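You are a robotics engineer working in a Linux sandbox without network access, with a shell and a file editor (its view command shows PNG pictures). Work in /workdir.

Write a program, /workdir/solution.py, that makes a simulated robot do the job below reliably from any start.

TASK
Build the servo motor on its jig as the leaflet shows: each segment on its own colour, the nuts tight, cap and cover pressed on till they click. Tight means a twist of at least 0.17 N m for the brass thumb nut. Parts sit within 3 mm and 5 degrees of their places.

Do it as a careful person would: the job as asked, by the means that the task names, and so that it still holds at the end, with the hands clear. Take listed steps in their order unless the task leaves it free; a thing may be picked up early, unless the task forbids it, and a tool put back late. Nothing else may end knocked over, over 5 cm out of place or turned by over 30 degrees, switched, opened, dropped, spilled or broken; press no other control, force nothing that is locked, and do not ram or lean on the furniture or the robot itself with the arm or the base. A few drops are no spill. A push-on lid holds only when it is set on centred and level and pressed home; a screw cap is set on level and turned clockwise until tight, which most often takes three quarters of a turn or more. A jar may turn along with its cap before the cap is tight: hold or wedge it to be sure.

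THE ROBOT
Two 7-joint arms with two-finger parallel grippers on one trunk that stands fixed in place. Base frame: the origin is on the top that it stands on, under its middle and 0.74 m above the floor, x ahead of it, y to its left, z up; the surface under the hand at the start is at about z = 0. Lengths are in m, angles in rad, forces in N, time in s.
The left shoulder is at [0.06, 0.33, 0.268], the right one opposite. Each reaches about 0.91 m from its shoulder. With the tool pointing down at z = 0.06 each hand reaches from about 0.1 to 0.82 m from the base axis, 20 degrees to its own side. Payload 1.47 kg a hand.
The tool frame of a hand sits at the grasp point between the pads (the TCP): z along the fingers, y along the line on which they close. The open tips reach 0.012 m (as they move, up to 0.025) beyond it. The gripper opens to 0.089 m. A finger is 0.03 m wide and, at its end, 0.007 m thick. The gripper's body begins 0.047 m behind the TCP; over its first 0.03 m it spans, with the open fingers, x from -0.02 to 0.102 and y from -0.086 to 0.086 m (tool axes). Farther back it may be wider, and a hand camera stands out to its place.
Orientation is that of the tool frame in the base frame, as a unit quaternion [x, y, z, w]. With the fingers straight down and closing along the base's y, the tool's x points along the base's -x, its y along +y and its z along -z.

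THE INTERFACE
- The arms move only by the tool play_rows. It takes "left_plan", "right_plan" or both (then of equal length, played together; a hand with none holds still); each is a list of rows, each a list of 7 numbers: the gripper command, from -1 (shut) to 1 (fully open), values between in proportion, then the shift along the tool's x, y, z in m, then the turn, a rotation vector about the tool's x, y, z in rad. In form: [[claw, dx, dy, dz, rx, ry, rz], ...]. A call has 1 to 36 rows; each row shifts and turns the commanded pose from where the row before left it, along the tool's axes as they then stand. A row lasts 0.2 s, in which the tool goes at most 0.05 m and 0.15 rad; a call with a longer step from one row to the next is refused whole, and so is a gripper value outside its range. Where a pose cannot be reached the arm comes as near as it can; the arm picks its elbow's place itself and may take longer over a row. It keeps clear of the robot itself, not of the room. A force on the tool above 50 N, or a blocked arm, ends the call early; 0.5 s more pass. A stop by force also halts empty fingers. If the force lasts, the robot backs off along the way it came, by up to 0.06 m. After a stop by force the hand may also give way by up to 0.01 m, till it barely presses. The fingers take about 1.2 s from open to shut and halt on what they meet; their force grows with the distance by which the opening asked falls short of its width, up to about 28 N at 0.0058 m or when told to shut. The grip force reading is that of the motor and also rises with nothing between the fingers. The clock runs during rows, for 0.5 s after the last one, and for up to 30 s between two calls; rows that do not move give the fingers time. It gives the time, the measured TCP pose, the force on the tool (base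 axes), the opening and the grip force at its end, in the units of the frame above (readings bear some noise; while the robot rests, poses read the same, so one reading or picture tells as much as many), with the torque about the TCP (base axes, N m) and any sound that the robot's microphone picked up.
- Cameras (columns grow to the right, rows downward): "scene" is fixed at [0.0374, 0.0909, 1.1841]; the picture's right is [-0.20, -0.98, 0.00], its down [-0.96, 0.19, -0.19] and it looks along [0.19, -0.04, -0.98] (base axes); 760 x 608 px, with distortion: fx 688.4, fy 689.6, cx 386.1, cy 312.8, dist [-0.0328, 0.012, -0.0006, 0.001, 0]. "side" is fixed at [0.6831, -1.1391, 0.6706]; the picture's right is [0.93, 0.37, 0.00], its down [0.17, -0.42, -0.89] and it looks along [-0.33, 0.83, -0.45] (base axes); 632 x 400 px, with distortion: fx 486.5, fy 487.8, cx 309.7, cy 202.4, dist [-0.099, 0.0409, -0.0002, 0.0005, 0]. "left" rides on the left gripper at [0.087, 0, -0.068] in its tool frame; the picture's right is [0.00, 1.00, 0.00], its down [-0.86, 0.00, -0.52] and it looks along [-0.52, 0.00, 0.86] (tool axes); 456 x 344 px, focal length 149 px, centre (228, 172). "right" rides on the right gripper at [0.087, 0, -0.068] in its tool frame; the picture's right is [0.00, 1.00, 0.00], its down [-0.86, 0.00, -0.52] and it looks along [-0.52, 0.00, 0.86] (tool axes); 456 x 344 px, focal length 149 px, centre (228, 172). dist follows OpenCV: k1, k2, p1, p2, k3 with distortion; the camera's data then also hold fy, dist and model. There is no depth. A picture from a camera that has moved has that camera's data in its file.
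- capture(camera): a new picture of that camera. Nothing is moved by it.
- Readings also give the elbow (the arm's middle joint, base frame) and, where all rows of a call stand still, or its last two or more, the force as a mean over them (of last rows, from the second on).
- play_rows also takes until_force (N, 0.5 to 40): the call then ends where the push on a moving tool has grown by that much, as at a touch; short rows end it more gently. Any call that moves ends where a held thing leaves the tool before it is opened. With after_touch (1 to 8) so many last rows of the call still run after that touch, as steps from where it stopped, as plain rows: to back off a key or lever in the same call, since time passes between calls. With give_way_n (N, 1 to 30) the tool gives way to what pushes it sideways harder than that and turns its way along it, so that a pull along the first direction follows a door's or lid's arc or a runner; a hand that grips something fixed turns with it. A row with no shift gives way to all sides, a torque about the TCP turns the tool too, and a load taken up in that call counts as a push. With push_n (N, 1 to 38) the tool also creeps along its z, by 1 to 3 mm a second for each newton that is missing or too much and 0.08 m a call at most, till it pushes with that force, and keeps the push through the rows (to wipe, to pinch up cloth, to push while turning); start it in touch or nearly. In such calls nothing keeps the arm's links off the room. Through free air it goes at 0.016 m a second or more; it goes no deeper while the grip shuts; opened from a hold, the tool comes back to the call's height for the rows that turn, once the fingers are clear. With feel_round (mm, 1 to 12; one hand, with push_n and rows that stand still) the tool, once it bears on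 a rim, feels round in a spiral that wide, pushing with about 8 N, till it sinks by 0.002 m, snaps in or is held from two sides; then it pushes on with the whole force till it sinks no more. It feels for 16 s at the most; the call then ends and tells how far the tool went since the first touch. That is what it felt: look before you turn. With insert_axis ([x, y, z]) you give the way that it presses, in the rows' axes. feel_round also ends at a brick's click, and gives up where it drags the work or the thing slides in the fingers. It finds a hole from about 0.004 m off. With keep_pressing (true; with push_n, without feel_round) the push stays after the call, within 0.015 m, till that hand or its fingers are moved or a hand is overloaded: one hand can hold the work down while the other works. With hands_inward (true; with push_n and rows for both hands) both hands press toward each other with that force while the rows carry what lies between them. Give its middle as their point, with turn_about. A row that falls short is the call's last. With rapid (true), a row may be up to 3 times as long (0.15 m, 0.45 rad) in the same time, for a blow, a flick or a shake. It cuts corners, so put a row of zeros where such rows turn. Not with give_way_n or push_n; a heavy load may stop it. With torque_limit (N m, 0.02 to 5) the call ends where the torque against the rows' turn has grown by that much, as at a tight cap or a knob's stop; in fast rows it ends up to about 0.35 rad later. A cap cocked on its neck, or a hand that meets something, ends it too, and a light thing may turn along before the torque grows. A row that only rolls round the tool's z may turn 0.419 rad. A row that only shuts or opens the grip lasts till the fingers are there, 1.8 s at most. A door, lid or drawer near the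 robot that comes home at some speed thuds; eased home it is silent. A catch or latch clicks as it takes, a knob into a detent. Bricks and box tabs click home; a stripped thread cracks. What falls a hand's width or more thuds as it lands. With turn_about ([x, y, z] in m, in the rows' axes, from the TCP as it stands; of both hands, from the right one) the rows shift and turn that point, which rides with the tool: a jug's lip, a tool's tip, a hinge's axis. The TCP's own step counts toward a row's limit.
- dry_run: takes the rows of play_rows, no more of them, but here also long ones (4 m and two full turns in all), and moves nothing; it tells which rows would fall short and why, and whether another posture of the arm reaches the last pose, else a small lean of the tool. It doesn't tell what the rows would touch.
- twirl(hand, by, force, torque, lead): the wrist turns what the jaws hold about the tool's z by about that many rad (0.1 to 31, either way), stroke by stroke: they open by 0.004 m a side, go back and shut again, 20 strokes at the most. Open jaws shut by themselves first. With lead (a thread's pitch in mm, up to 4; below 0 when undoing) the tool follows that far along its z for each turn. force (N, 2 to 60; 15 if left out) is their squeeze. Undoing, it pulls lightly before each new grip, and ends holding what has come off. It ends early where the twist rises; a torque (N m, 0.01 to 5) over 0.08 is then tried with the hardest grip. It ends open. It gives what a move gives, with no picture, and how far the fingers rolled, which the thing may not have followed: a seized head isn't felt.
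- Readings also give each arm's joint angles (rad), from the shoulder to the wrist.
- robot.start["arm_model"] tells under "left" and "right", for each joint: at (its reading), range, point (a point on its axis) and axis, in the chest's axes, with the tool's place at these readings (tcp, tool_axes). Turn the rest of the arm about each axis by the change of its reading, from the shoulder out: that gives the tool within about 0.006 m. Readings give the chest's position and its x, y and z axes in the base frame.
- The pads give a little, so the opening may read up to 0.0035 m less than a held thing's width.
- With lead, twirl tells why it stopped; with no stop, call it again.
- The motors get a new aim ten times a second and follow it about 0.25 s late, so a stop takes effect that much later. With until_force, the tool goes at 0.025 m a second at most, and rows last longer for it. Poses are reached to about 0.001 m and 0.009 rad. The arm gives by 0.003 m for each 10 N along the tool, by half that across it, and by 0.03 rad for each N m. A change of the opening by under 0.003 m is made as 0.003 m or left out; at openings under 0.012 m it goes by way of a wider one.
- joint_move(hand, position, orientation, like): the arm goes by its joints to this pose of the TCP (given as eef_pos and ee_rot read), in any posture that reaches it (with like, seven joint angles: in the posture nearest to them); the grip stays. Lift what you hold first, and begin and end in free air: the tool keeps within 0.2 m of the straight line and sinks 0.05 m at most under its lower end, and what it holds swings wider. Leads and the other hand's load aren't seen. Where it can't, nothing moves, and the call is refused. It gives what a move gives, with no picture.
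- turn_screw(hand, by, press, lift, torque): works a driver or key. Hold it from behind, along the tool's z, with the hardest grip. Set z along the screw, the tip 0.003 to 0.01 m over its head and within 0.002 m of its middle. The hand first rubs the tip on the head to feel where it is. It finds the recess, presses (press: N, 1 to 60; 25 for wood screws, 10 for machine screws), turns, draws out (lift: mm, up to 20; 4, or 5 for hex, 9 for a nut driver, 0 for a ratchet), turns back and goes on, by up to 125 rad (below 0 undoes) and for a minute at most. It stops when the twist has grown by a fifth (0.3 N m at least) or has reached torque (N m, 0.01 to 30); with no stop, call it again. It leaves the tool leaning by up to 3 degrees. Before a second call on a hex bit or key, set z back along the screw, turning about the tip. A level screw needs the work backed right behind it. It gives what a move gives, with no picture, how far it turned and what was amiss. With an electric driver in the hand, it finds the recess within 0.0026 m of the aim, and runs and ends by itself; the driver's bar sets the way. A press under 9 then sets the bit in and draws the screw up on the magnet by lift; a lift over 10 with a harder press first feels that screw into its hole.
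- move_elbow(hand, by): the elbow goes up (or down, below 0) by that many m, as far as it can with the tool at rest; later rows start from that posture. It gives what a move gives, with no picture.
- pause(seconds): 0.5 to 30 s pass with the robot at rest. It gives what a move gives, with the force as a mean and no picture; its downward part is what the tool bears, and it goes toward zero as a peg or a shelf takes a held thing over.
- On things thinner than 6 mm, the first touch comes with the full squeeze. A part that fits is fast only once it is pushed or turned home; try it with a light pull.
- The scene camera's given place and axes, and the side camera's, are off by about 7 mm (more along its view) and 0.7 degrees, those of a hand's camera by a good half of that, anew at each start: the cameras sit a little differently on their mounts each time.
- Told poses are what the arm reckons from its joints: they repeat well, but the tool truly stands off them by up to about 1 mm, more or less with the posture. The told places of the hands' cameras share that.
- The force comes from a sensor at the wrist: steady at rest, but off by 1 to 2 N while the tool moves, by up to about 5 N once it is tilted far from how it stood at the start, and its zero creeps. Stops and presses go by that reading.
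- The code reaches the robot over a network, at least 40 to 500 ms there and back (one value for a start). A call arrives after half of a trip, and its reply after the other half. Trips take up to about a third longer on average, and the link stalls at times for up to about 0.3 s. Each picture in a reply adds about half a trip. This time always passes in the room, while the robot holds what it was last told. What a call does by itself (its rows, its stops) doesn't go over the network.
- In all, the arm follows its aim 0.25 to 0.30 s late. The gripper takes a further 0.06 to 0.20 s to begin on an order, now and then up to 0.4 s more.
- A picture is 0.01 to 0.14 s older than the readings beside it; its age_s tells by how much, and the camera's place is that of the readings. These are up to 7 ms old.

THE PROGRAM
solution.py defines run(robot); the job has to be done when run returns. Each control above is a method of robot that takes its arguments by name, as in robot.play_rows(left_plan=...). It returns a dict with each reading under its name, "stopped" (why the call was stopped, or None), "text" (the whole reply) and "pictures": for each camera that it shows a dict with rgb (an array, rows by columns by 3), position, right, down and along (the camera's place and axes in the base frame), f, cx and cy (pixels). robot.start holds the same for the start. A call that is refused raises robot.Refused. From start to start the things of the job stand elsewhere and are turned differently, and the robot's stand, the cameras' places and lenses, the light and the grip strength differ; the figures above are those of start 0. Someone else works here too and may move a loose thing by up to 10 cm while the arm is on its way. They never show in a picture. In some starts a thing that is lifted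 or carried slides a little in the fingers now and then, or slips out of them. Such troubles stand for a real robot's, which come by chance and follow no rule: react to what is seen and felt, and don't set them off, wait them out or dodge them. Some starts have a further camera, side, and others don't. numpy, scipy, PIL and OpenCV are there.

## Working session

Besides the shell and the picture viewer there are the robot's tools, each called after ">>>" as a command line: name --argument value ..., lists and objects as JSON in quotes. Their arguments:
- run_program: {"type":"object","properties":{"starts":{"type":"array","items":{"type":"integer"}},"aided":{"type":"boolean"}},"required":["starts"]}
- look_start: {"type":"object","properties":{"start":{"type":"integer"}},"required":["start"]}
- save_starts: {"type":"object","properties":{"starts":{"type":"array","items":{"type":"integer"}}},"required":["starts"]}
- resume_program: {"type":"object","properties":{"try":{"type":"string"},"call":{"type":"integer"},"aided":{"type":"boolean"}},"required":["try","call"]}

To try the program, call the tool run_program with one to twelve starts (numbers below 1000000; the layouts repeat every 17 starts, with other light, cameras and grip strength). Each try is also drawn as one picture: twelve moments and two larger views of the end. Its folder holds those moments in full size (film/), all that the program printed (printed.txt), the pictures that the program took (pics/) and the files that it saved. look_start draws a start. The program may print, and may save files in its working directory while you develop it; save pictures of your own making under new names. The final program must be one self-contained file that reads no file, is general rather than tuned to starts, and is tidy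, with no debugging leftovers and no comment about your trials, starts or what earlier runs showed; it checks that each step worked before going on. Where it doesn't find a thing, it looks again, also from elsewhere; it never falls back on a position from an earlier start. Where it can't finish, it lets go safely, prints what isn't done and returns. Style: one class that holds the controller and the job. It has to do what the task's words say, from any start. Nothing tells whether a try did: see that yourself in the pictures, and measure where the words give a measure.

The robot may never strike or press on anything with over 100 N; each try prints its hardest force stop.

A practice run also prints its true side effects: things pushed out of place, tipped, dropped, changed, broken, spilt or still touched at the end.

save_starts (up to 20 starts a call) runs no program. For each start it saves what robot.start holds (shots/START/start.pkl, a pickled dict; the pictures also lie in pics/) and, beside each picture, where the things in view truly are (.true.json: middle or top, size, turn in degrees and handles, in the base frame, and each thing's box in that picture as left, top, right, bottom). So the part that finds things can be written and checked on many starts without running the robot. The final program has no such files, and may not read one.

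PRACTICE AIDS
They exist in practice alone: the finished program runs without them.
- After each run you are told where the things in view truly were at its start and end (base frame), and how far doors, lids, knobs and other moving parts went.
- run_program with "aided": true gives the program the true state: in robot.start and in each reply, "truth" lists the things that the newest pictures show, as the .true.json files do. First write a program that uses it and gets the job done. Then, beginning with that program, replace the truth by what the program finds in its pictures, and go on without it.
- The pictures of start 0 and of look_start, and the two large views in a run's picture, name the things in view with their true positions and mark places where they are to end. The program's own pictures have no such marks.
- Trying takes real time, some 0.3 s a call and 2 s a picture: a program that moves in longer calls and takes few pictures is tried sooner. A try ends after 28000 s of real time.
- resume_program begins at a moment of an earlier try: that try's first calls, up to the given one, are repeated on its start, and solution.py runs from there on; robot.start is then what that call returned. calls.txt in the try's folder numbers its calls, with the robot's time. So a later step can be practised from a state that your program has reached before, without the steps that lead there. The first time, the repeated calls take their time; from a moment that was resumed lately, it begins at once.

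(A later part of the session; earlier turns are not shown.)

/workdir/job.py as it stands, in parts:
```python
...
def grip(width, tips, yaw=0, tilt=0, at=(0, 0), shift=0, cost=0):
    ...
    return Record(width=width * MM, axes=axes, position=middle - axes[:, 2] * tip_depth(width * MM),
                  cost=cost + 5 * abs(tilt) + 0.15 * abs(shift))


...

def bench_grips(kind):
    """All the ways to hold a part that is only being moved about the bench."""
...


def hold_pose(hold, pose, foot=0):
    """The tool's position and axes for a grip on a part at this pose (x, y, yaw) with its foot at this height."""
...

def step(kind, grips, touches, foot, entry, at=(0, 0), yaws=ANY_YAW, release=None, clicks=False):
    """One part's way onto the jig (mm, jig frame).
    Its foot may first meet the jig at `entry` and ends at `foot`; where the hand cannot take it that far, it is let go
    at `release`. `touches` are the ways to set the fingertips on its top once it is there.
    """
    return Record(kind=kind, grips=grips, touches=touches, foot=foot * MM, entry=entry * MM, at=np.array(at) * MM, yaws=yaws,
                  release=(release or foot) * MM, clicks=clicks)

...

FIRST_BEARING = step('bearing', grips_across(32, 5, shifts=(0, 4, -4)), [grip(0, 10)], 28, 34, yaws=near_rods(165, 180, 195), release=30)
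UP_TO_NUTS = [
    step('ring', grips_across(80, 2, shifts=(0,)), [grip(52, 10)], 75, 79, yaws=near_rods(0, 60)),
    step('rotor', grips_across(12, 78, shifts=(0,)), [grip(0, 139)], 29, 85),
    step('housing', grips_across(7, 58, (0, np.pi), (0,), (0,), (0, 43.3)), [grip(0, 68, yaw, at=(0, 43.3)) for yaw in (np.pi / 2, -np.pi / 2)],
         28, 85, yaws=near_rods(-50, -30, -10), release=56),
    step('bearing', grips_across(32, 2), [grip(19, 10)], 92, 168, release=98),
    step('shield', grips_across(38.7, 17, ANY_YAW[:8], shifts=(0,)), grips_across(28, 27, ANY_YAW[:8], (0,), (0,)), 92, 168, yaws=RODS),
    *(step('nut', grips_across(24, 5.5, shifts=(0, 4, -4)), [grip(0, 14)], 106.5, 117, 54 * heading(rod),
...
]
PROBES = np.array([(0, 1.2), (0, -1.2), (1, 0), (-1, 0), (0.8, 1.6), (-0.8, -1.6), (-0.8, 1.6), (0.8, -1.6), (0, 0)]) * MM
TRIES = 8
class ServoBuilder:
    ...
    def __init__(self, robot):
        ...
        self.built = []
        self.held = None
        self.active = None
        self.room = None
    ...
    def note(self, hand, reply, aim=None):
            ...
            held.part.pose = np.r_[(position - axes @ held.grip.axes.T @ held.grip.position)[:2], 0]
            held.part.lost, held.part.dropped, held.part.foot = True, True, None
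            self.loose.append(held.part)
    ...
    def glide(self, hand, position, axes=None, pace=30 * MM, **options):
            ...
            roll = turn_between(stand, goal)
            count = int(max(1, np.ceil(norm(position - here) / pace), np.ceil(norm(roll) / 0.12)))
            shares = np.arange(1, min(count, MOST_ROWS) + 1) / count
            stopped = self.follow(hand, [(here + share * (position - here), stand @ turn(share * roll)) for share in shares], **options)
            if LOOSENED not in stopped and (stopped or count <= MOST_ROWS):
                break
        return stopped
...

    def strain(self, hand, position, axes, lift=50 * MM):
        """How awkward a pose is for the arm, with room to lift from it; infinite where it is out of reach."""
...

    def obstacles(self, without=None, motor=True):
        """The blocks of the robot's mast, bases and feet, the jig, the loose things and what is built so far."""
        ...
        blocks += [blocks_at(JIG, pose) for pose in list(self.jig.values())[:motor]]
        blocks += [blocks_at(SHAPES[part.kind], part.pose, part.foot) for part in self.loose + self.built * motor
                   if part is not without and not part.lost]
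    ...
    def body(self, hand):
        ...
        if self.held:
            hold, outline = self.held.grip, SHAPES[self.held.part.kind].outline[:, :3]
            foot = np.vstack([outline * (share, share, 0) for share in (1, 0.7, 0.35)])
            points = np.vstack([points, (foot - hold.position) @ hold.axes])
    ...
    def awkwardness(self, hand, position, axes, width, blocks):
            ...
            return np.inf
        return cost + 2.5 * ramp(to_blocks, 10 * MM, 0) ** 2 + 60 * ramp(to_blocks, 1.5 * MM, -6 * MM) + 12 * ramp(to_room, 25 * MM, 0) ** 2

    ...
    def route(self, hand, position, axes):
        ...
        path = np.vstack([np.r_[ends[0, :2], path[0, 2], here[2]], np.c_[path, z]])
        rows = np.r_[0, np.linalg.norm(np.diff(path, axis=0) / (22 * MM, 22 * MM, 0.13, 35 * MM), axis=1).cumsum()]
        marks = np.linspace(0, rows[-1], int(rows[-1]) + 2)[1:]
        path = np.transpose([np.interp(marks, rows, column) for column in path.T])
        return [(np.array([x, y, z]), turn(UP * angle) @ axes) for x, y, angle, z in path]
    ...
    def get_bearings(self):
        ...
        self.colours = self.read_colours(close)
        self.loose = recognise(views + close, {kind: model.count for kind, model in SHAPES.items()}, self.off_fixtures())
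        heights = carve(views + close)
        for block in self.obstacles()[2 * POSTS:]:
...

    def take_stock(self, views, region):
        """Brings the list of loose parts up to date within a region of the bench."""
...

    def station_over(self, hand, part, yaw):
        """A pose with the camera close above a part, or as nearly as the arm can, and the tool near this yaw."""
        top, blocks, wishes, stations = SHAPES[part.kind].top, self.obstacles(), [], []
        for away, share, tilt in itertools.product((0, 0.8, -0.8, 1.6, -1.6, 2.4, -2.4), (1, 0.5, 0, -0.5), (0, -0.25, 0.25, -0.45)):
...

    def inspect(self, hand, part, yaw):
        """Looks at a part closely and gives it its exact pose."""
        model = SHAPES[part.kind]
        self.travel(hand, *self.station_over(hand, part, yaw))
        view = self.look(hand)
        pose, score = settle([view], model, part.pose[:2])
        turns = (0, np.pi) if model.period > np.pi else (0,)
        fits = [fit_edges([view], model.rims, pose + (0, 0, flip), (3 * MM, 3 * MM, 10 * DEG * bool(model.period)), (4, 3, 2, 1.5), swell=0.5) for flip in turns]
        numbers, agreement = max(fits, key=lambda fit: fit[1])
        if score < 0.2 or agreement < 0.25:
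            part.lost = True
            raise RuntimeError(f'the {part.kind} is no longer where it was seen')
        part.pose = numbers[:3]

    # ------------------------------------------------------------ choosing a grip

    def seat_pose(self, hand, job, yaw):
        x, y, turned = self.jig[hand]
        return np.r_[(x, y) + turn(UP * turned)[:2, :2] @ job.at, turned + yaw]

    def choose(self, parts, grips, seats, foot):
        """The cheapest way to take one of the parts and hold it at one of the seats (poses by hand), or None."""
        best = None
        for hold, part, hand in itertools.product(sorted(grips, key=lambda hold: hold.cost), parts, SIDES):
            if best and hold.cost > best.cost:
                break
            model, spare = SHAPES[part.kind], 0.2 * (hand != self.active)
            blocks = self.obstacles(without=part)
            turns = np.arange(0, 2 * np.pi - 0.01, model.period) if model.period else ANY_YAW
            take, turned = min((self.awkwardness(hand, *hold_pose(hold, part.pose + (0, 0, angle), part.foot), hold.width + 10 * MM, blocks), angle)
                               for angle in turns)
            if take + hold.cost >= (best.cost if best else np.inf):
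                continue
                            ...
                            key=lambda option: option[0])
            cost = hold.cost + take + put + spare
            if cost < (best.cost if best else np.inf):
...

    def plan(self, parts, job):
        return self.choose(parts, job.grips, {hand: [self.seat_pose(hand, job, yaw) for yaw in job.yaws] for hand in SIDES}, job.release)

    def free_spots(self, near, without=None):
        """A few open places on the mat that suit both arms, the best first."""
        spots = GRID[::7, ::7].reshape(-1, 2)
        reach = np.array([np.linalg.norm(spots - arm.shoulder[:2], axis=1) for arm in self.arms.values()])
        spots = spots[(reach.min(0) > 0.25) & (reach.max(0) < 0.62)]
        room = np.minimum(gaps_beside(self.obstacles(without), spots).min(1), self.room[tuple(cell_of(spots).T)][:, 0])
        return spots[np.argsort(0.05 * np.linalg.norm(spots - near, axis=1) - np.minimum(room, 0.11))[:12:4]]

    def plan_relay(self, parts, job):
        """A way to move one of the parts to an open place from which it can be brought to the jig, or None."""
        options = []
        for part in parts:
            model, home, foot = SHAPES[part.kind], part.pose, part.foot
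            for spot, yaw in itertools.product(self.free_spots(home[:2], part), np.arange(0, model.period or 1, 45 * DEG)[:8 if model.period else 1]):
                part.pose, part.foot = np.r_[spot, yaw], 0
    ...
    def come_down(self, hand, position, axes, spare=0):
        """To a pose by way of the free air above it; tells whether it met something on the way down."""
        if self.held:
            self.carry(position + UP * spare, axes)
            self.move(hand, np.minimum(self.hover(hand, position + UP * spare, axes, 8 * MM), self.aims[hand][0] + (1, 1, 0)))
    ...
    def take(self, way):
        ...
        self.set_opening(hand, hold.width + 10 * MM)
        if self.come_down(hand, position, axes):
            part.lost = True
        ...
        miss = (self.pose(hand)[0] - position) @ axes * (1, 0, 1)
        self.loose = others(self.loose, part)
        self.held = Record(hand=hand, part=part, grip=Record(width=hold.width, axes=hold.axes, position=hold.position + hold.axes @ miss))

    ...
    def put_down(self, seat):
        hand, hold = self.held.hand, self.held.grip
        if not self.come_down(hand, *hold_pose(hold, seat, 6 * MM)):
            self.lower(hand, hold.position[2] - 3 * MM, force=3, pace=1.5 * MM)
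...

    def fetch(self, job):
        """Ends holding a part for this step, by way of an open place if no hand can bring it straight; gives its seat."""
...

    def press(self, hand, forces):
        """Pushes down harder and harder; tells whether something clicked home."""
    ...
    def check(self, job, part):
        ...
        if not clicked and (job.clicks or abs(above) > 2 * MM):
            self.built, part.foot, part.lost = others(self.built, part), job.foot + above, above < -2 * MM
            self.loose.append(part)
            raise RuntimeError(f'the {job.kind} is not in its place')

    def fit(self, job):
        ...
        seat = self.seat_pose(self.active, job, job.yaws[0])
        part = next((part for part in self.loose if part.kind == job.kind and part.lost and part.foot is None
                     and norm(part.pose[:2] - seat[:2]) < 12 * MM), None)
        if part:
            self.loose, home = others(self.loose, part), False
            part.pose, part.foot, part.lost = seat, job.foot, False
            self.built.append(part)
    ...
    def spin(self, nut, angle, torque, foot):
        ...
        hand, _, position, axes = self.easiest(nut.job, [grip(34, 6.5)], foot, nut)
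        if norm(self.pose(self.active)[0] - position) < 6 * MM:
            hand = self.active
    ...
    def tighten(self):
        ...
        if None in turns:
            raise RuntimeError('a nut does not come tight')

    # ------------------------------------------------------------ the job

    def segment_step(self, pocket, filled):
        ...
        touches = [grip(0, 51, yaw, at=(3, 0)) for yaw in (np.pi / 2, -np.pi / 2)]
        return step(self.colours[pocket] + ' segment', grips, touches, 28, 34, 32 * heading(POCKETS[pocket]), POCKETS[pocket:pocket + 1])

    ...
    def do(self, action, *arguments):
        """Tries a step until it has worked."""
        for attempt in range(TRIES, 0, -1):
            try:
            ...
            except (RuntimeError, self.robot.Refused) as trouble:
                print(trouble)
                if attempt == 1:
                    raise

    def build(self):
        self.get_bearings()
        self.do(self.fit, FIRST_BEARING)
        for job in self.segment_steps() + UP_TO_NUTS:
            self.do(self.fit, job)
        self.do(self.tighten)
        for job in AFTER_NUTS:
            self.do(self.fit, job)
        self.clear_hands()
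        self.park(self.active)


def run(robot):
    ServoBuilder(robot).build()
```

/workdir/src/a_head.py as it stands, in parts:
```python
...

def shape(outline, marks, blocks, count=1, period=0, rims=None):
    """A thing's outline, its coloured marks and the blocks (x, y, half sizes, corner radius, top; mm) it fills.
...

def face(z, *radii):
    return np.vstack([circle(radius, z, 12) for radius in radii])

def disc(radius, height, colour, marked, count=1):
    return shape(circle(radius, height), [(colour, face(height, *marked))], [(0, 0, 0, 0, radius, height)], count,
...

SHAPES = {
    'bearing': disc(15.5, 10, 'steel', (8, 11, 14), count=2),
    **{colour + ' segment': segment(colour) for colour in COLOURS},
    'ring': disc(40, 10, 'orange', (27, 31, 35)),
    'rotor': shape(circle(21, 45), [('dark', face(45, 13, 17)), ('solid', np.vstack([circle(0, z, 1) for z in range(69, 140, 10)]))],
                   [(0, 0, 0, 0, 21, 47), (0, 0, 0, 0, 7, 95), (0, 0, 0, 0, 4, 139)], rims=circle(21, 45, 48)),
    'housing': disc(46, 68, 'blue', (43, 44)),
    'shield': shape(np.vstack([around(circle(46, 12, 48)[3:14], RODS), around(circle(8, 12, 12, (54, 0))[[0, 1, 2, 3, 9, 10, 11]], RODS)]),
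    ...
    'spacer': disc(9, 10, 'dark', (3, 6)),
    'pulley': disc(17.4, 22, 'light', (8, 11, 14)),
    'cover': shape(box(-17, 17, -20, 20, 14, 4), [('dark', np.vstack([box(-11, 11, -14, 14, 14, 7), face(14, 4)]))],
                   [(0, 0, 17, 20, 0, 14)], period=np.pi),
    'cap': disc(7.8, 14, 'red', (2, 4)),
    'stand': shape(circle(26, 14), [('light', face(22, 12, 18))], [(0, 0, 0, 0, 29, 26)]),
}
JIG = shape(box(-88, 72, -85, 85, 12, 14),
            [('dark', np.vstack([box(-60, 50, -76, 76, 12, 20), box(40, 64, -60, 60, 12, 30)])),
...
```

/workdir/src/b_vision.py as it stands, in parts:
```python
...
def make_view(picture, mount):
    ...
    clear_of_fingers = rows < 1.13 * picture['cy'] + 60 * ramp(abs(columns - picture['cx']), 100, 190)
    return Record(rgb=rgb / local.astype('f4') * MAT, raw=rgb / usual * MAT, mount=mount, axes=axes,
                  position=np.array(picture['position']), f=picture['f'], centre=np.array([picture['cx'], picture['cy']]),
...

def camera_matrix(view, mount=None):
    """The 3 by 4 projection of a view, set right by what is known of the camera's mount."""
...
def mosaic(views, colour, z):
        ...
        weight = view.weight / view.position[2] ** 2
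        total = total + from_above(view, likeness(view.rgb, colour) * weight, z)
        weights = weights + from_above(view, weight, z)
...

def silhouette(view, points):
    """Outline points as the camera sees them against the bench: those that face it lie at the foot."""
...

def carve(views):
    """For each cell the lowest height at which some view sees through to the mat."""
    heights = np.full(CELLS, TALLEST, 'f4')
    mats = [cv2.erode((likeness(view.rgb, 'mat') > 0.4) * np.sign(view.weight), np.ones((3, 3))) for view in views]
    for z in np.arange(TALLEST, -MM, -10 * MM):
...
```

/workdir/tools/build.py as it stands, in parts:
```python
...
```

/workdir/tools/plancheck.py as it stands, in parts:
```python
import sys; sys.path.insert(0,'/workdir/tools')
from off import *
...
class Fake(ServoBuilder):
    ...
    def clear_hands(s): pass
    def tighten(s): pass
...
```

```bash
cd /workdir; rm -rf src_v2; cp -r src src_v2
python3 - <<'E'
import re
def sub(path, pairs):
    s=open(path).read()
    for a,b in pairs:
        assert s.count(a)==1,(path,s.count(a),a[:80])
        s=s.replace(a,b)
    open(path,'w').write(s)
open('/workdir/tools/ed.py','w').write('''def sub(name, *pairs):
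    import glob
    path=glob.glob(f'/workdir/src/{name}_*.py')[0]; s=open(path).read()
    for a,b in zip(pairs[::2],pairs[1::2]):
        if isinstance(a,tuple):
            assert s.count(a[0])==1,(path,s.count(a[0]),a[0][:80]); i=s.index(a[0]); j=s.index(a[1],i) if a[1] else len(s); s=s[:i]+b+s[j:]
        else:
            assert s.count(a)==1,(path,s.count(a),a[:80]); s=s.replace(a,b)
    open(path,'w').write(s)
''')
E
cat > /tmp/e1.py <<'E'
import sys; sys.path.insert(0,'/workdir/tools')
from ed import sub
sub('a',
('def shape(outline','def face('), '''def shape(outline, marks, blocks, count=1, period=0, rims=None, middle=None, lying=None):
    """A thing's outline, its coloured marks and the blocks (x, y, half sizes, corner radius, top; mm) it fills.

    It looks the same after a turn by its period, and after any turn where that is 0. Its walls reach as far
    below the height `middle` as the outline lies above it. `lying` is its shape once it has fallen on its side.
    """
    blocks = np.array(blocks, float) * MM
    return Record(outline=outline, marks=marks, blocks=blocks, count=count, period=period, lying=lying,
                  rims=outline if rims is None else rims, middle=outline[0, 2] / 2 if middle is None else middle * MM,
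                  top=blocks[:, 5].max(), radius=float(np.hypot(*outline[:, :2].T).max()), girth=norm(blocks[0, 2:4]) + blocks[0, 4])


''',
('def disc(radius',"SHAPES = {"), '''def roller(x0, x1, radius, middle, share=1):
    """The outline of a cylinder that lies along x with its axis at the height `middle`, or so much of its upper side."""
    points = box(x0, x1, -share * radius, share * radius, middle, max(2.5, radius / 4))
    points[:, 2] += np.sqrt(np.maximum((radius * MM) ** 2 - points[:, 1] ** 2, 0))
    return points


def disc(radius, height, colour, marked, count=1, side=None, period=np.pi):
    half = height / 2
    lying = shape(roller(-half, half, radius, radius), [(side or colour, roller(-half / 2, half / 2, radius, radius, 0.5))],
                  [(0, 0, half, radius, 0, 2 * radius)], period=period, middle=radius)
    return shape(circle(radius, height), [(colour, face(height, *marked))], [(0, 0, 0, 0, radius, height)], count,
                 rims=circle(radius, height, 48), lying=lying)


def segment(colour):
    side = np.array([(-25.5, -17), (-17.5, -17), (-17.5, -20), (17.5, -20), (17.5, -17), (25.5, -17)])
    ends = around(box(20.5, 22.5, -9, 9, 14, 5), (0, np.pi))
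    lying = shape(polygon(np.vstack([side, -side]), 11, 4), [(colour, ends), ('solid', box(-10, 10, -8, 8, 17, 5))],
                  [(0, 0, 25.5, 20, 0, 18)], period=np.pi, middle=9)
    return shape(polygon(SEGMENT_CORE, 46, 5), [(colour, polygon(np.array(SEGMENT_CAP) * (0.5, 0.7) - (1, 0), 51, 4))],
                 [(0, 0, 5, 16, 4, 51)], count=2, period=2 * np.pi, rims=polygon(SEGMENT_CAP, 51, 2), lying=lying)


def rotor():
    lying = shape(np.vstack([roller(-18, 18, 21, 21), roller(24, 66, 6, 21)[:8], roller(24, 66, 6, 21)[-13:-5]]),
                  [('dark', roller(-9, 9, 21, 21, 0.5)), ('solid', box(26, 104, -1, 1, 26, 8))],
                  [(0, 0, 18, 21, 0, 42), (41, 0, 69, 6, 0, 27)], period=2 * np.pi, middle=21)
    shaft = np.vstack([circle(0, z, 1) for z in range(69, 140, 10)])
    return shape(circle(21, 45), [('dark', face(45, 13, 17)), ('solid', shaft)],
                 [(0, 0, 0, 0, 21, 47), (0, 0, 0, 0, 7, 95), (0, 0, 0, 0, 4, 139)], rims=circle(21, 45, 48), lying=lying)


def cover():
    lying = shape(box(-7, 7, -20, 20, 34, 4), [('dark', box(-3, 3, -14, 14, 34, 5))], [(0, 0, 7, 20, 0, 34)], period=2 * np.pi)
    return shape(box(-17, 17, -20, 20, 14, 4), [('dark', np.vstack([box(-11, 11, -14, 14, 14, 7), face(14, 4)]))],
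                 [(0, 0, 17, 20, 0, 14)], period=np.pi, lying=lying)


''',
"(8, 11, 14), count=2),","(8, 11, 14), count=2, side='solid'),",
"'orange', (27, 31, 35)),","'orange', (27, 31, 35), period=2 * np.pi),",
("    'rotor': shape(","    'housing'"),"    'rotor': rotor(),\n",
"'light', (8, 11, 14)),","'light', (8, 11, 14), side='solid'),",
("    'cover': shape(","    'cap'"),"    'cover': cover(),\n",
"'red', (2, 4)),","'red', (2, 4), period=2 * np.pi),",
"JIG = shape(","""UNDERSIDES = {'cap': (face(14, 1, 2), face(14, 5.2), 0.8), 'ring': (face(10, 26, 30, 34), face(10, 28, 32, 36), 0),
              'cover': (face(14, 4, 8), box(-16, 16, -19, 19, 14, 5), 0)}
JIG = shape(""",
"\n\n\ndef circle(",'''


def eased(length):
    """Shares of a way that is so many full rows long, one to a row, with a gentle start and end."""
    rows = np.arange(int(length + 2.6) if length > 0.4 else 1)
    steps = np.minimum(np.minimum(rows, rows[::-1]) + 1, 2.5)
    return steps.cumsum() / steps.sum()


def circle(''',
)
sub('b',
"mount=mount, axes=axes,","mount=mount, axes=axes, masks={},",
"def camera_matrix(",'''def mask(view, colour):
    if colour not in view.masks:
        view.masks[colour] = likeness(view.rgb, colour)
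    return view.masks[colour]


def seen_from(views, foot):
    """The views as they would be if a surface at this height were the bench."""
    return [Record(**{**vars(view), 'position': view.position - (0, 0, foot)}) for view in views]


def camera_matrix(''',
"likeness(view.rgb, colour) * weight","mask(view, colour) * weight",
('def silhouette(','def carve('),'''def silhouette(view, points, middle):
    """Outline points as the camera sees them against the ground: those that face it lie at the foot of their wall."""
    facing = ((view.position[:2] - points[..., :2]) * points[..., 3:]).sum(-1) > 0
    points = points.copy()
    points[..., 2] += 2 * facing * (middle - points[..., 2])
    return points


def match(views, model, poses, cluttered=False):
    """From 0 to 1 for each pose: how well the views show this thing there, against the mat or, if cluttered, against anything."""
    scores, weights = [], []
    outline = placed(model.outline, poses)
    for view in views:
        distance = norm(view.position - np.r_[poses[:, :2].mean(0), 0])
        weight = sample(view.weight, project(view, outline[len(poses) // 2])).mean() / distance ** 2
        if weight < 0.05:
            continue
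        edge = silhouette(view, outline, model.middle)
        step = np.dstack([edge[..., 3:], 0 * edge[..., :1]]) * max(2 * MM, 1.4 * distance / view.f)
        outside, inside = project(view, edge[..., :3] + step), project(view, edge[..., :3] - step)
        contrast = sample(mask(view, 'mat'), outside) - sample(mask(view, 'mat'), inside)
        if cluttered:
            change = np.linalg.norm(np.log((sample(view.rgb, outside) + 25) / (sample(view.rgb, inside) + 25)), axis=-1)
            contrast = np.maximum(contrast, 0.7 * ramp(change, 0.2, 0.7) * sample(mask(view, 'solid'), inside))
        colours = [sample(mask(view, colour), project(view, placed(points, poses))).mean(-1) for colour, points in model.marks]
        scores.append(np.clip(contrast, 0, 1).mean(-1) * np.prod(colours, 0) ** (1 / len(colours)))
        weights.append(weight)
    if not scores:
        return np.zeros(len(poses))
    scores = np.array(scores)
    weights = np.array(weights)[:, None] * (0.25 + scores)
    return (weights * scores).sum(0) / weights.sum(0)


def settle(views, model, xy, cluttered=False):
    """The best matching pose near a place, and its score."""
    yaws = np.arange(0, model.period, min(15 * DEG, 10 * MM / model.radius)) if model.period else np.zeros(1)
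    pose, step = np.r_[xy, 0], max(2 * MM, model.radius / 20)
    for _ in range(3):
        shifts = step * np.arange(-2, 3)
        poses = pose + np.array(list(itertools.product(shifts, shifts, yaws)))
        scores = match(views, model, poses, cluttered)
        pose, step = poses[scores.argmax()], step / 2
        yaws = step / model.radius * np.arange(-2, 3) * 2 if model.period else yaws
    return pose, float(scores.max())


def sightings(views, model, allowed, most=8, cluttered=False):
    """Likely places of a thing within the allowed cells, as (score, pose), the best first."""
    colour, points = model.marks[0]
    radii = np.hypot(*points[:, :2].T)
    inner = radii.min() if radii.min() > 20 * MM else 0
    outer = min(model.radius, 1.4 * model.girth) + 4 * MM
    coloured = mosaic(views, colour, points[0, 2]) * (allowed | cluttered).astype('f4')
    promise = (ring_mean(coloured, inner, radii.max()) - 0.7 * ring_mean(coloured, outer, outer + 5 * MM)) * allowed
    if not cluttered:
        promise *= ring_mean(mosaic(views, 'mat', 0), outer, outer + 12 * MM) ** 0.7
    peaks = np.argwhere((promise == maximum_filter(promise, 7)) & (promise > 0.02))
    peaks = peaks[np.argsort(-promise[tuple(peaks.T)])[:most]]
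    found = [settle(views, model, CORNER + CELL * peak, cluttered)[::-1] for peak in peaks]
    return sorted(found, key=lambda sighting: -sighting[0])


def attitudes(kind, fallen):
    """The shapes in which a part may be found: standing, and also on its side if it may have fallen."""
    return [SHAPES[kind]] + [SHAPES[kind].lying] * bool(fallen and SHAPES[kind].lying)


def spot(views, kind, allowed, foot=0, fallen=False):
    """All that might be a part of this kind in the allowed cells of a surface at this height."""
    return [Record(kind=kind, model=model, pose=pose, foot=foot, score=score * (0.7 if foot else 1),
                   lost=False, fallen=fallen, inverted=False, seen_by=None, job=None)
            for model in attitudes(kind, fallen)
            for score, pose in sightings(seen_from(views, foot), model, allowed, 4 + 2 * SHAPES[kind].count, foot > 0)]


def overlap(first, second):
    return (norm(first.pose[:2] - second.pose[:2]) < 0.6 * (first.model.girth + second.model.girth) + 5 * MM
            and abs(first.foot - second.foot) < 20 * MM)


def recognise(spotted, wanted):
    """The best of what was spotted, as many of each kind as are wanted; each place goes to its best match."""
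    things = []
    for thing in sorted(spotted, key=lambda thing: -thing.score):
        if sum(other.kind == thing.kind for other in things) < wanted[thing.kind] and not any(overlap(thing, other) for other in things):
            things.append(thing)
    return things


def shows_underside(view, part):
    """Whether a part that has a top and a bottom lies upside down, told by the shading of its face."""
    if part.kind not in UNDERSIDES or part.model is not SHAPES[part.kind]:
        return False
    first, second, ratio = UNDERSIDES[part.kind]
    first, second = (sample(view.raw, project(view, placed(points, part.pose))[None]).mean() for points in (first, second))
    return first < ratio * second


''',
"(likeness(view.rgb, 'mat') > 0.4)","(mask(view, 'mat') > 0.4)",
)
sub('c',
('def bench_grips(','def hold_pose('),'''def bench_grips(part):
    """All the ways to hold a part that is only being moved about the bench."""
    kind, tilts, both_ways = part.kind, (0, -0.2, 0.2, -0.35, 0.35, -0.5), np.array([-90, 90]) * DEG
    if part.model is not SHAPES[kind]:
        half, radius, _, top = part.model.blocks[0, 2:] / MM
        across = grips_across(2 * radius, max(top / 2 - 8, 2), (0, np.pi), tilts, (0, 5, -5)) * (kind != 'housing')
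        return across + grips_across(2 * half, max(top - 18, 2), both_ways, tilts, (0,)) * (kind != 'rotor')
    if kind.endswith('segment'):
        return grips_across(18, 31, both_ways, tilts, (0, 5, -5)) + grips_across(14, 44.5, both_ways, (0,), (0, 5, -5), (-2, 0))
    if kind == 'cover':
        return grips_across(40, 4, (0, np.pi), tilts) + grips_across(34, 4, both_ways, tilts)
    if kind == 'housing':
        return grips_across(7, 50, (0,), tilts, (0,), (0, 43.3)) + grips_across(7, 50, (0,), tilts, (0,), (0, -43.3))
    if kind == 'shield':
        return grips_across(38.7, 17, ANY_YAW[:8], tilts[:4], (0,))
    return grips_across(12, 78, (0,), tilts, (0,)) if kind == 'rotor' else grips_across(2 * part.model.radius / MM, 3, (0,), tilts)


def tipping_grips(part):
    """Slanting grips by which a part is tipped a quarter turn, x axis upward: off its side onto its foot, or off its head onto its side.

    Each also tells the shape that the part has then, and what the grip has become.
    """
    standing, lying = SHAPES[part.kind], SHAPES[part.kind].lying
    shapes = [(lying, lying.middle), (standing, 29 * MM if part.kind == 'rotor' else standing.top / 2)]
    (_, middle), (model, middle_after) = shapes if part.model is lying else shapes[::-1]
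    if part.kind == 'housing':
        holds = [grip(8.5, 36, 0, 55 * DEG, (20, side * 43.3)) for side in (-1, 1)]
    elif part.kind == 'rotor':
        holds = [grip(42, 15, 0, 49 * DEG, (-1, 0))]
    else:
        holds = [grip(2 * lying.blocks[0, 3] / MM, middle / MM - 6, yaw, tilt * DEG, (-10 if part.kind.endswith('segment') else -7, 0))
                 for yaw, tilt in ((0, 55), (np.pi, -35))[:1 + (part.model is lying)]]
    tip = turn([0, -np.pi / 2, 0])
    for hold in holds:
        position, axes = tip @ (hold.position - UP * middle) + UP * middle_after, tip @ hold.axes
        lowest = (position + hand_points(hold.width) @ axes.T)[:, 2].min()
        hold.model, hold.then = model, Record(width=hold.width, axes=axes, position=position + UP * max(0, 1.5 * MM - lowest))
    return holds


def turns_of(model):
    """The turns after which a shape is the same."""
    return np.arange(0, 2 * np.pi - 0.01, model.period) if model.period else ANY_YAW


''',
"cost=cost + 5 * abs(tilt) + 0.15 * abs(shift))","cost=cost + 5 * abs(tilt) + 0.15 * abs(shift), then=None)",
"yaws=ANY_YAW, release=None, clicks=False):","yaws=ANY_YAW, release=None, clicks=False, probes=None):",
"""once it is there.
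""","""once it is there. A large part that is caught
    is tried at its `probes` (shifts and turns); a small one feels its way in.
""",
"clicks=clicks)","clicks=clicks, probes=probes)",
"FIRST_BEARING = step(","""NEAR = np.c_[circle(1.1, 0, 6)[[0, 3, 1, 4, 2, 5], 1::-1], np.zeros(6)]
PROBES = np.vstack([NEAR, np.c_[circle(2.1, 0, 10)[[0, 5, 1, 6, 9, 4, 2, 7, 8, 3], 1::-1], np.zeros(10)]])
TURNING_PROBES = np.vstack([[(0, 0, DEG), (0, 0, -DEG)], NEAR, NEAR + (0, 0, DEG), NEAR - (0, 0, DEG), PROBES[6:]])
FIRST_BEARING = step(""",
"75, 79, yaws=near_rods(0, 60)),","75, 79, yaws=near_rods(0, 60), probes=PROBES),",
"[grip(0, 139)], 29, 85),","[grip(0, 139)], 29, 85, probes=PROBES),",
"grips_across(7, 58, (0, np.pi)","grips_across(7, 51, (0, np.pi)",
"release=56),","release=63, probes=PROBES),",
"(0,), (0,)), 92, 168, yaws=RODS),","(0,), (0,)), 92, 117,\n         yaws=RODS, probes=TURNING_PROBES),",
("PROBES = np.array([(0, 1.2)","TRIES"),"",
)
sub('d',
"        self.held = None\n        self.active","        self.misses = []\n        self.mishaps = []\n        self.target = None\n        self.held = None\n        self.active",
"held.part.lost, held.part.dropped, held.part.foot = True, True, None","held.part.lost, held.part.fallen, held.part.foot = True, True, position[2] - held.grip.position[2]",
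"""            count = int(max(1, np.ceil(norm(position - here) / pace), np.ceil(norm(roll) / 0.12)))
            shares = np.arange(1, min(count, MOST_ROWS) + 1) / count
            stopped = self.follow(hand, [(here + share * (position - here), stand @ turn(share * roll)) for share in shares], **options)
            if LOOSENED not in stopped and (stopped or count <= MOST_ROWS):
""","""            length = max(norm(position - here) / pace, norm(roll) / 0.12)
            shares = eased(length) if pace > 10 * MM else np.linspace(0, 1, int(length) + 2)[1:]
            poses = [(here + share * (position - here), stand @ turn(share * roll)) for share in shares[:MOST_ROWS]]
            stopped = self.follow(hand, poses, **options)
            if LOOSENED not in stopped and (stopped or len(shares) <= MOST_ROWS):
""",
"blocks_at(SHAPES[part.kind], part.pose, part.foot)","blocks_at(part.model, part.pose, part.foot)",
"SHAPES[self.held.part.kind].outline[:, :3]","self.held.part.model.outline[:, :3]",
"for share in (1, 0.7, 0.35)])","for share in (1, 0.7, 0.35)]) - UP * self.held.sag",
"        return cost + 2.5 * ramp(to_blocks","        cost += 2 * sum(hand == side and norm(position - point) < 15 * MM and norm(turn_between(axes, frame)) < 0.2 for side, point, frame in self.mishaps)\n        return cost + 2.5 * ramp(to_blocks",
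("        rows = np.r_[0, np.linalg","        path = np.transpose("),"""        changes = np.diff(path, axis=0) / (22 * MM, 22 * MM, 0.13, 25 * MM)
        changes[changes[:, 3] < 0, 3] *= 2
        rows = np.r_[0, np.linalg.norm(changes, axis=1).cumsum()]
        marks = rows[-1] * eased(rows[-1])
""",
)
sub('e',
"        self.loose = recognise(views + close, {kind: model.count for kind, model in SHAPES.items()}, self.off_fixtures())\n",
"        self.take_stock(views + close, np.ones(CELLS, bool), 0.1)\n",
("    def take_stock(","    def station_over("),'''    def ledges(self):
        """The surfaces of the jig and the motor on which a part could come to rest: their cells by their heights."""
        blocks = self.obstacles(motor=True, loose=False)[2 * POSTS:]
        blocks = blocks[blocks[:, 3] + blocks[:, 4] > 15 * MM]
        tops = ((gaps_beside(blocks, GRID) < 6 * MM) * blocks[:, 5]).max(2)
        return {float(top): tops == top for top in np.unique(tops)[1:]}

    def take_stock(self, views, region, least):
        """Brings the list of loose parts up to date within a region of the bench; lost ones may also lie on their side or on the jig."""
        open_to_doubt = [part for part in self.loose if part.lost or region[tuple(cell_of(part.pose))] and not part.fallen]
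        settled = [part for part in self.loose + self.built if not any(part is other for other in open_to_doubt)]
        wanted = {kind: model.count - sum(part.kind == kind for part in settled) for kind, model in SHAPES.items()}
        lost, spotted, bench = {part.kind for part in self.loose if part.lost}, [], region & self.off_fixtures()
        for kind in filter(wanted.get, wanted):
            for foot, cells in [(0, bench)] + list(self.ledges().items() if kind in lost else ()):
                spotted += spot(views, kind, cells & region, foot, kind in lost)
        for thing in spotted:
            thing.score /= 2 ** sum(thing.kind == kind and norm(thing.pose[:2] - place) < 12 * MM for kind, place in self.misses)
            thing.score *= not any(overlap(thing, part) for part in settled if part.kind == thing.kind or not part.job)
        for thing in recognise([thing for thing in spotted if thing.score > least], wanted):
            known = [part for part in open_to_doubt if part.kind == thing.kind]
            if known:
                old = min(known, key=lambda part: norm(part.pose[:2] - thing.pose[:2]))
                open_to_doubt, self.loose = others(open_to_doubt, old), others(self.loose, old)
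                thing.fallen = old.lost or thing.model is not SHAPES[thing.kind]
            self.loose.append(thing)

    def candidates(self, kind):
        """The loose parts of a kind. Lost parts are looked for round their last place, and everywhere if none of this kind is left."""
        def known():
            return [part for part in self.loose if part.kind == kind and not part.lost]

        def views_near(xy):
            hand = min(SIDES, key=lambda hand: abs(norm(xy - self.arms[hand].shoulder[:2]) - 0.4))
            return self.views_round(hand, xy, ((0, 0.3), (-0.8, 0.2), (-2.2, 0.2), (0.8, 0.2), (2.2, 0.2)))

        for place in [part.pose[:2] for part in self.loose if part.lost and part.kind == kind]:
            self.take_stock(views_near(place), np.linalg.norm(GRID - place, axis=2) < 0.25, 0.25)
        if not known():
            self.take_stock(self.survey() + views_near(self.jig['left'][:2]), np.ones(CELLS, bool), 0.07)
        if not known():
            raise RuntimeError(f'the {kind} is not to be seen')
        return known()

''',
"top, blocks, wishes, stations = SHAPES[part.kind].top,","top, blocks, wishes, stations = part.foot + part.model.top,",
("    def inspect(",None),'''    def inspect(self, hand, part, yaw):
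        """Looks at a part closely and gives it its exact pose and, after a fall, which way up it is."""
        self.travel(hand, *self.station_over(hand, part, yaw))
        views, fits = seen_from([self.look(hand)], part.foot), []
        for model in attitudes(part.kind, part.fallen):
            pose, score = settle(views, model, part.pose[:2], cluttered=True)
            for flip in (0, np.pi) if model.period > np.pi and part.kind != 'rotor' else (0,):
                spread = 3 * MM, 3 * MM, 10 * DEG * bool(model.period)
                numbers, agreement = fit_edges(views, model.rims, pose + (0, 0, flip), spread, (4, 3, 2, 1.5), swell=0.5)
                fits.append((score * (agreement + 0.02 * np.cos(numbers[2] - part.pose[2])), score, agreement, model, numbers[:3]))
        _, score, agreement, model, pose = max(fits, key=lambda fit: fit[0])
        if score > 0.2 and agreement > 0.25:
            part.model, part.pose, part.seen_by = model, pose, hand
            part.inverted = part.fallen and shows_underside(views[0], part)
        elif part.job:
            part.seen_by = hand
        else:
            self.lose(part, f'the {part.kind} is no longer where it was seen')

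    def lose(self, part, trouble):
        part.lost, part.job = True, None
        self.misses.append((part.kind, part.pose[:2]))
        raise RuntimeError(trouble)
''',
)
sub('d',
"def obstacles(self, without=None, motor=True):","def obstacles(self, without=None, motor=True, loose=True):",
"for part in self.loose + self.built * motor","for part in self.loose * loose + self.built * motor")
sub('f',
"model, spare = SHAPES[part.kind], 0.2 * (hand != self.active)\n            blocks = self.obstacles(without=part)\n            turns = np.arange(0, 2 * np.pi - 0.01, model.period) if model.period else ANY_YAW\n","blocks = self.obstacles(without=part)\n",
"for angle in turns)\n            if take","for angle in turns_of(part.model))\n            if take",
"cost = hold.cost + take + put + spare","cost = hold.cost + take + put + 0.2 * (hand != self.active)",
("    def plan(self","    def free_spots("),'''    def plan(self, parts, job):
        """The best way to bring one of the parts straight to its seat or, if the first lies wrong way up, to tip it where it is."""
        part = parts[0]
        if part.model is SHAPES[part.kind] and not part.inverted:
            return self.choose(parts, job.grips, {hand: [self.seat_pose(hand, job, yaw) for yaw in job.yaws] for hand in SIDES}, job.release)
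        blocks, ways = self.obstacles(without=part), []
        for hand, hold, turned in itertools.product(SIDES, tipping_grips(part), turns_of(part.model)):
            seat = part.pose + (0, 0, turned)
            poses = [hold_pose(stage, seat) for stage in (hold, hold.then)]
            cost = sum(self.awkwardness(hand, *pose, hold.width + 10 * MM, blocks) for pose in poses) + 0.2 * (hand != self.active)
            ways.append((cost, poses, Record(cost=cost, hand=hand, part=part, grip=hold, turned=turned, seat=seat)))
        for cost, poses, way in sorted(ways, key=lambda option: option[0])[:6]:
            if cost < np.inf and all(self.reaches(way.hand, *pose) for pose in poses):
                return way
        return None

''',
("            model, home, foot = SHAPES","            if way:\n"),'''            home, foot = part.pose, part.foot
            for place, yaw in itertools.product(self.free_spots(home[:2], part), np.arange(0, part.model.period or 0.1, 45 * DEG)):
                part.pose, part.foot = np.r_[place, yaw], 0
                onward = self.plan([part], job)
                options += [(onward.cost, part, part.pose)] if onward else []
            part.pose, part.foot = home, foot
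        ways = []
        for cost, part, pose in sorted(options, key=lambda option: option[0])[:4]:
            seats = [pose + (0, 0, angle) for angle in turns_of(part.model)]
            way = self.choose([part], bench_grips(part) + job.grips * bool(part.job), dict.fromkeys(SIDES, seats), 0)
''',
"""on the way down.\"\"\"
        if self.held:""","""on the way down.\"\"\"
        self.target = hand, position, axes
        if self.held:""",
("        if self.come_down(hand, position, axes):","        miss = "),'''        lead_in = axes[:, 2] * 25 * MM * bool(hold.then)
        if self.come_down(hand, position - lead_in, axes) or hold.then and self.glide(hand, position, pace=3 * MM, until_force=6):
            self.lose(part, f'the fingers met something on their way to the {part.kind}')
        width = self.set_opening(hand, hold.width - 2 * MM if part.kind == 'seal' else 0)
        if abs(width - hold.width + MM) > 3.5 * MM:
            self.set_opening(hand, max(width, hold.width) + 8 * MM)
            self.lose(part, f'the fingers did not close on the {part.kind}')
''',
"        self.loose = others(self.loose, part)\n        self.held = Record(hand=hand, part=part, grip=Record(","        self.loose, part.seen_by, part.job = others(self.loose, part), None, None\n        self.held = Record(hand=hand, part=part, sag=0, grip=Record(",
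"    def clear_hands(",'''    def tip(self, way):
        """Turns the part just taken a quarter turn about the line on which the fingers close."""
        position, axes = hold_pose(way.grip.then, way.seat, 25 * MM)
        self.rise(way.hand, self.height(way.hand) + 25 * MM)
        self.move(way.hand, position, axes)
        self.held.grip, way.part.model, way.part.inverted = way.grip.then, way.grip.model, False
        if norm(turn_between(self.pose(way.hand)[1], axes)) > 0.1:
            raise RuntimeError(f'the {way.hand} arm cannot turn the {way.part.kind} over')

    def clear_hands(''',
"            hand, hold = self.held.hand, self.held.grip\n            seats = [np.r_[spot, yaw] for spot in","            hand, hold, self.held.sag = self.held.hand, self.held.grip, 15 * MM\n            seats = [np.r_[place, yaw] for place in",
("    def fetch(","    def press("),'''    def next_way(self, parts, job):
        """What to do next with one of these parts; one that rests on or against the jig first goes to an open place."""
        first, plate = parts[0], blocks_at(JIG, self.jig['left'])[:1]
        leaning = first.fallen and gaps_beside(plate, placed(first.model.outline, first.pose)).min() < MM
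        way = None if first.foot or leaning else self.plan(parts, job)
        if not way or way.cost > 7:
            way = min(filter(None, (way, self.plan_relay(parts, job))), key=lambda way: way.cost, default=None)
        if not way:
            self.lose(first, f'no hand can take the {job.kind}')
        return way

    def fetch(self, job):
        """Ends holding a part for this step, after standing it up or moving it to an open place if need be; gives its seat."""
        for _ in range(9):
            parts = self.candidates(job.kind)
            way = self.next_way([part for part in parts if part.fallen][:1] or parts, job)
            for _ in range(3):
                if way.part.seen_by != way.hand:
                    self.inspect(way.hand, way.part, yaw_of(hold_pose(way.grip, way.part.pose + (0, 0, way.turned))[1]))
                    way = self.next_way([way.part], job)
            self.take(way)
            if norm(way.seat[:2] - self.seat_pose(way.hand, job, 0)[:2]) < MM:
                return way.seat
            if way.grip.then:
                self.tip(way)
            self.put_down(way.seat)
            self.rise(way.hand)
        raise RuntimeError(f'no hand can bring the {job.kind} to the jig')

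    # ------------------------------------------------------------ fitting

    def insert(self, job, seat):
        """Lowers the held part into its seat, seeking the way in wherever it is caught; tells whether it is surely home."""
        hand, hold = self.held.hand, self.held.grip
        position, axes = hold_pose(hold, seat, job.release)
        touched = self.come_down(hand, *hold_pose(hold, seat, job.entry + 4 * MM), spare=4 * MM)
        beyond = 2.5 * MM if job.release == job.foot or job.kind == 'nut' else 0
        level, centre, tries = np.inf, seat, 0
        while True:
            if not touched and self.foot_height() > job.entry - 6 * MM and job.probes is not None:
                touched = self.lower(hand, max(hold.position[2] + job.entry - 8 * MM, position[2] - beyond), force=2.5, pace=MM)
            touched = touched or self.lower(hand, position[2] - beyond, force=3.5, pace=1.8 * MM)
            foot = self.foot_height()
            if foot < job.release + 1.5 * MM:
                return touched and job.release == job.foot
            print('caught', job.kind, round(foot / MM, 1))
            if foot < level - 2 * MM:
                level, centre, tries = foot, seat, 0
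            if foot > job.entry + 3 * MM or tries == (2 if job.probes is None else len(job.probes)):
                break
            if job.probes is None:
                self.follow(hand, [self.aims[hand]] * 3, push_n=6, feel_round=4, insert_axis=np.round(-UP @ axes, 3).tolist())
                if norm(self.pose(hand)[0][:2] - position[:2]) > 4.5 * MM:
                    raise RuntimeError(f'the {job.kind} slid off its place')
            else:
                seat = centre + turn(UP * centre[2]) @ job.probes[tries]
                self.rise(hand, self.height(hand) + 2.5 * MM)
                self.glide(hand, *hold_pose(hold, seat, self.aims[hand][0][2] - hold.position[2]), pace=1.5 * MM, until_force=3)
            touched, tries = False, tries + 1
        if foot < min(job.release + 6 * MM, job.entry - 3 * MM):
            return False
        raise RuntimeError(f'the {job.kind} does not go into its place')

''',
"part.foot, part.lost = others(self.built, part), job.foot + above, above < -2 * MM\n","part.foot, part.lost = others(self.built, part), job.foot + above, above < -2 * MM\n            part.fallen = True\n",
"part.lost and part.foot is None\n","part.lost and part.foot > job.foot - 2 * MM\n",
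"part.pose, part.foot, part.lost = seat, job.foot, False","part.model, part.pose, part.foot, part.lost = SHAPES[job.kind], seat, job.foot, False",
"        if norm(self.pose(self.active)[0] - position) < 6 * MM:","        if norm((self.pose(self.active)[0] - position) * (1, 1, 0.4)) < 2 * MM:",
"POCKETS[pocket:pocket + 1])","POCKETS[pocket:pocket + 1],\n                    probes=PROBES)",
"                print(trouble)\n","                print(trouble)\n                self.mishaps += [self.target] * bool(self.target)\n                self.target = None\n",
'''"""Tries a step until it has worked."""\n''','''"""Tries a step until it has worked, shunning the poses at which something went wrong."""\n        self.mishaps, self.misses, self.target = [], [], None\n''',
("    def build(self):",None),'''    def build(self):
        """The whole job in the leaflet's order."""
        self.stage = 'finding the jig and the parts'
        self.do(self.get_bearings)
        self.do(self.fit, FIRST_BEARING)
        for job in self.segment_steps() + UP_TO_NUTS:
            self.do(self.fit, job)
        self.do(self.tighten)
        for job in AFTER_NUTS:
            self.do(self.fit, job)

    def run(self):
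        try:
            self.build()
        except (RuntimeError, self.robot.Refused):
            missing = [kind for kind, model in SHAPES.items() if kind != 'stand' and sum(part.kind == kind for part in self.built) < model.count]
            print('Not done:', ', '.join(missing + ['tightening the nuts'] * (not self.tight)))
        try:
            self.do(lambda: self.active and self.park(self.active))
        except (RuntimeError, self.robot.Refused):
            print('The hand could not be moved clear.')


def run(robot):
    ServoBuilder(robot).run()
''',
"        self.stage = 'finding the jig and the parts'\n","",
"            raise RuntimeError('a nut does not come tight')\n","            raise RuntimeError('a nut does not come tight')\n        self.tight = True\n",
)
sub('d',"        self.misses = []\n","        self.tight = False\n        self.misses = []\n",
"    def strain(self",'''    def reaches(self, hand, position, axes):
        """Whether the upright posture takes the tool to a pose with all joints clear of their limits."""
        joints = self.upright_posture(hand, position, axes)
        return norm(self.forward(hand, joints)[0] - position) < MM and abs(joints[:, None] - self.arms[hand].limits).min() > 0.1

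    def strain(self''')
E
python3 /tmp/e1.py && python3 tools/build.py && python3 -c "import job" && grep -n "SHAPES\[" src/[d-f]*.py | cut -c1-150; cat tools/plancheck.py
```

```text
1496 lines
src/e_look.py:99:                thing.fallen = old.lost or thing.model is not SHAPES[thing.kind]
src/f_job.py:30:        if part.model is SHAPES[part.kind] and not part.inverted:
src/f_job.py:245:            part.model, part.pose, part.foot, part.lost = SHAPES[job.kind], seat, job.foot, False
import sys; sys.path.insert(0,'/workdir/tools')
from off import *
import pickle
cal=pickle.load(open('/workdir/v/survey_cal.pkl','rb')); det={r[0]:r[1] for r in pickle.load(open('/workdir/v/det.pkl','rb'))}; HH=pickle.load(open('/workdir/v/H.pkl','rb'))
class Fake(ServoBuilder):
    def get_bearings(s): s.img=np.full(CELLS+(3,),255,'u1'); s.img[s.room[...,0]<3*MM]=160; s.img[gaps_beside(s.obstacles(),GRID).min(2)<0]=(90,90,90); s.rows=[]
    def clear_hands(s): pass
    def tighten(s): pass
    def park(s,h): pass
    def sim(s,w,foot):
        pos,ax=hold_pose(w.grip,w.part.pose+(0,0,w.turned)); h=w.hand
        s.now=dict(s.now); s.now[h+'_grip_width']=w.grip.width
        sp,sa=s.station_over(h,w.part,yaw_of(ax))
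        if not s.strain(h,sp,sa,0)<4 or sp[2]>SHAPES[w.part.kind].top+.1: print('    station',w.part.kind,sp*1000,round(float(s.strain(h,sp,sa,0)),1),round(yaw_of(sa)/DEG),round(np.arccos(-sa[2,2]),2),'r',round(norm(w.part.pose[:2]-s.arms[h].shoulder[:2]),2))
        s.loose=others(s.loose,w.part); s.held=Record(hand=h,part=w.part,grip=w.grip)
        s.aims[h]=(s.hover(h,pos,ax),ax); t=time.time(); gp,ga=hold_pose(w.grip,w.seat,foot); r=s.route(h,gp,ga); t=time.time()-t
        P=np.array([p for p,_ in r]); F=P[:,2]-w.grip.position[2]; bl=s.obstacles(); pts=s.body(h)
        g=min(min(s.gap(p+pts@a.T,bl)) for p,a in r); st=max(s.strain(h,p,a,0) for p,a in r)
        off=gaps_beside(blocks_at(JIG,s.jig[h])[:1],P)[:,0]>.06
        s.rows.append((len(r),(F[off]>.03).sum(),(~off).sum(),t))
        if g<.004 or st>8: print('    route',w.part.kind,h,'gap',round(g*1000),'strain',st,'rows',len(r))
        for a,b,f in zip(P,P[1:],F[1:]): cv2.line(s.img,tuple(cell_of(a)[::-1].tolist()),tuple(cell_of(b)[::-1].tolist()),(0,160,0) if f<.03 else (0,0,255),1)
        s.held=None
    def fit(s,job):
        parts=s.candidates(job.kind); w=s.plan(parts,job)
        if not w or w.cost>7:
            r=s.plan_relay(parts,job)
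            if r and (not w or r.cost<w.cost):
                print('    relay',job.kind,round(r.cost,1)); s.sim(r,.006); r.part.pose=r.seat; s.loose.append(r.part); w=s.plan([r.part],job)
        if not w: print('    NO WAY',job.kind); return
        s.sim(w,job.entry+.008)
        w.part.pose=w.seat; w.part.foot=job.foot; s.built.append(w.part); s.active=w.hand
        h,t,p,a=s.easiest(job,job.touches,job.foot,w.part); c=s.awkwardness(h,p,a,t.width,s.obstacles(w.part))
        if c>8: print('    touch',job.kind,h,round(c,1))
ims=[]
for lay in map(int,sys.argv[1:]) if sys.argv[1:] else range(17):
    b=Fake(Record(start=pickle.load(open(f'/workdir/shots/{lay}/start.pkl','rb')),Refused=KeyError))
    b.jig={h:cal[lay][1] for h in SIDES}; b.colours=[c for c in COLOURS*2]
    b.loose=[Record(kind=t.kind,pose=t.pose,foot=0,lost=False,seen_by=None,dropped=False) for t in det[lay]]
    H=HH[lay]
    for block in b.obstacles()[6:]: H[gaps_beside(block[None], GRID)[..., 0] < 20 * MM] = 0
    b.map_room(H); t=time.time(); print('layout',lay); b.build(); print('  rows,high,jig,t',np.mean(b.rows,0),round(time.time()-t))
    ims.append(b.img[60:400,130:610][::-1,::-1])
cv2.imwrite('/tmp/routes.png',np.vstack([np.hstack(ims[i:i+3]) for i in range(0,min(len(ims)//3*3,6),3)]) if len(ims)>2 else ims[0])
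```

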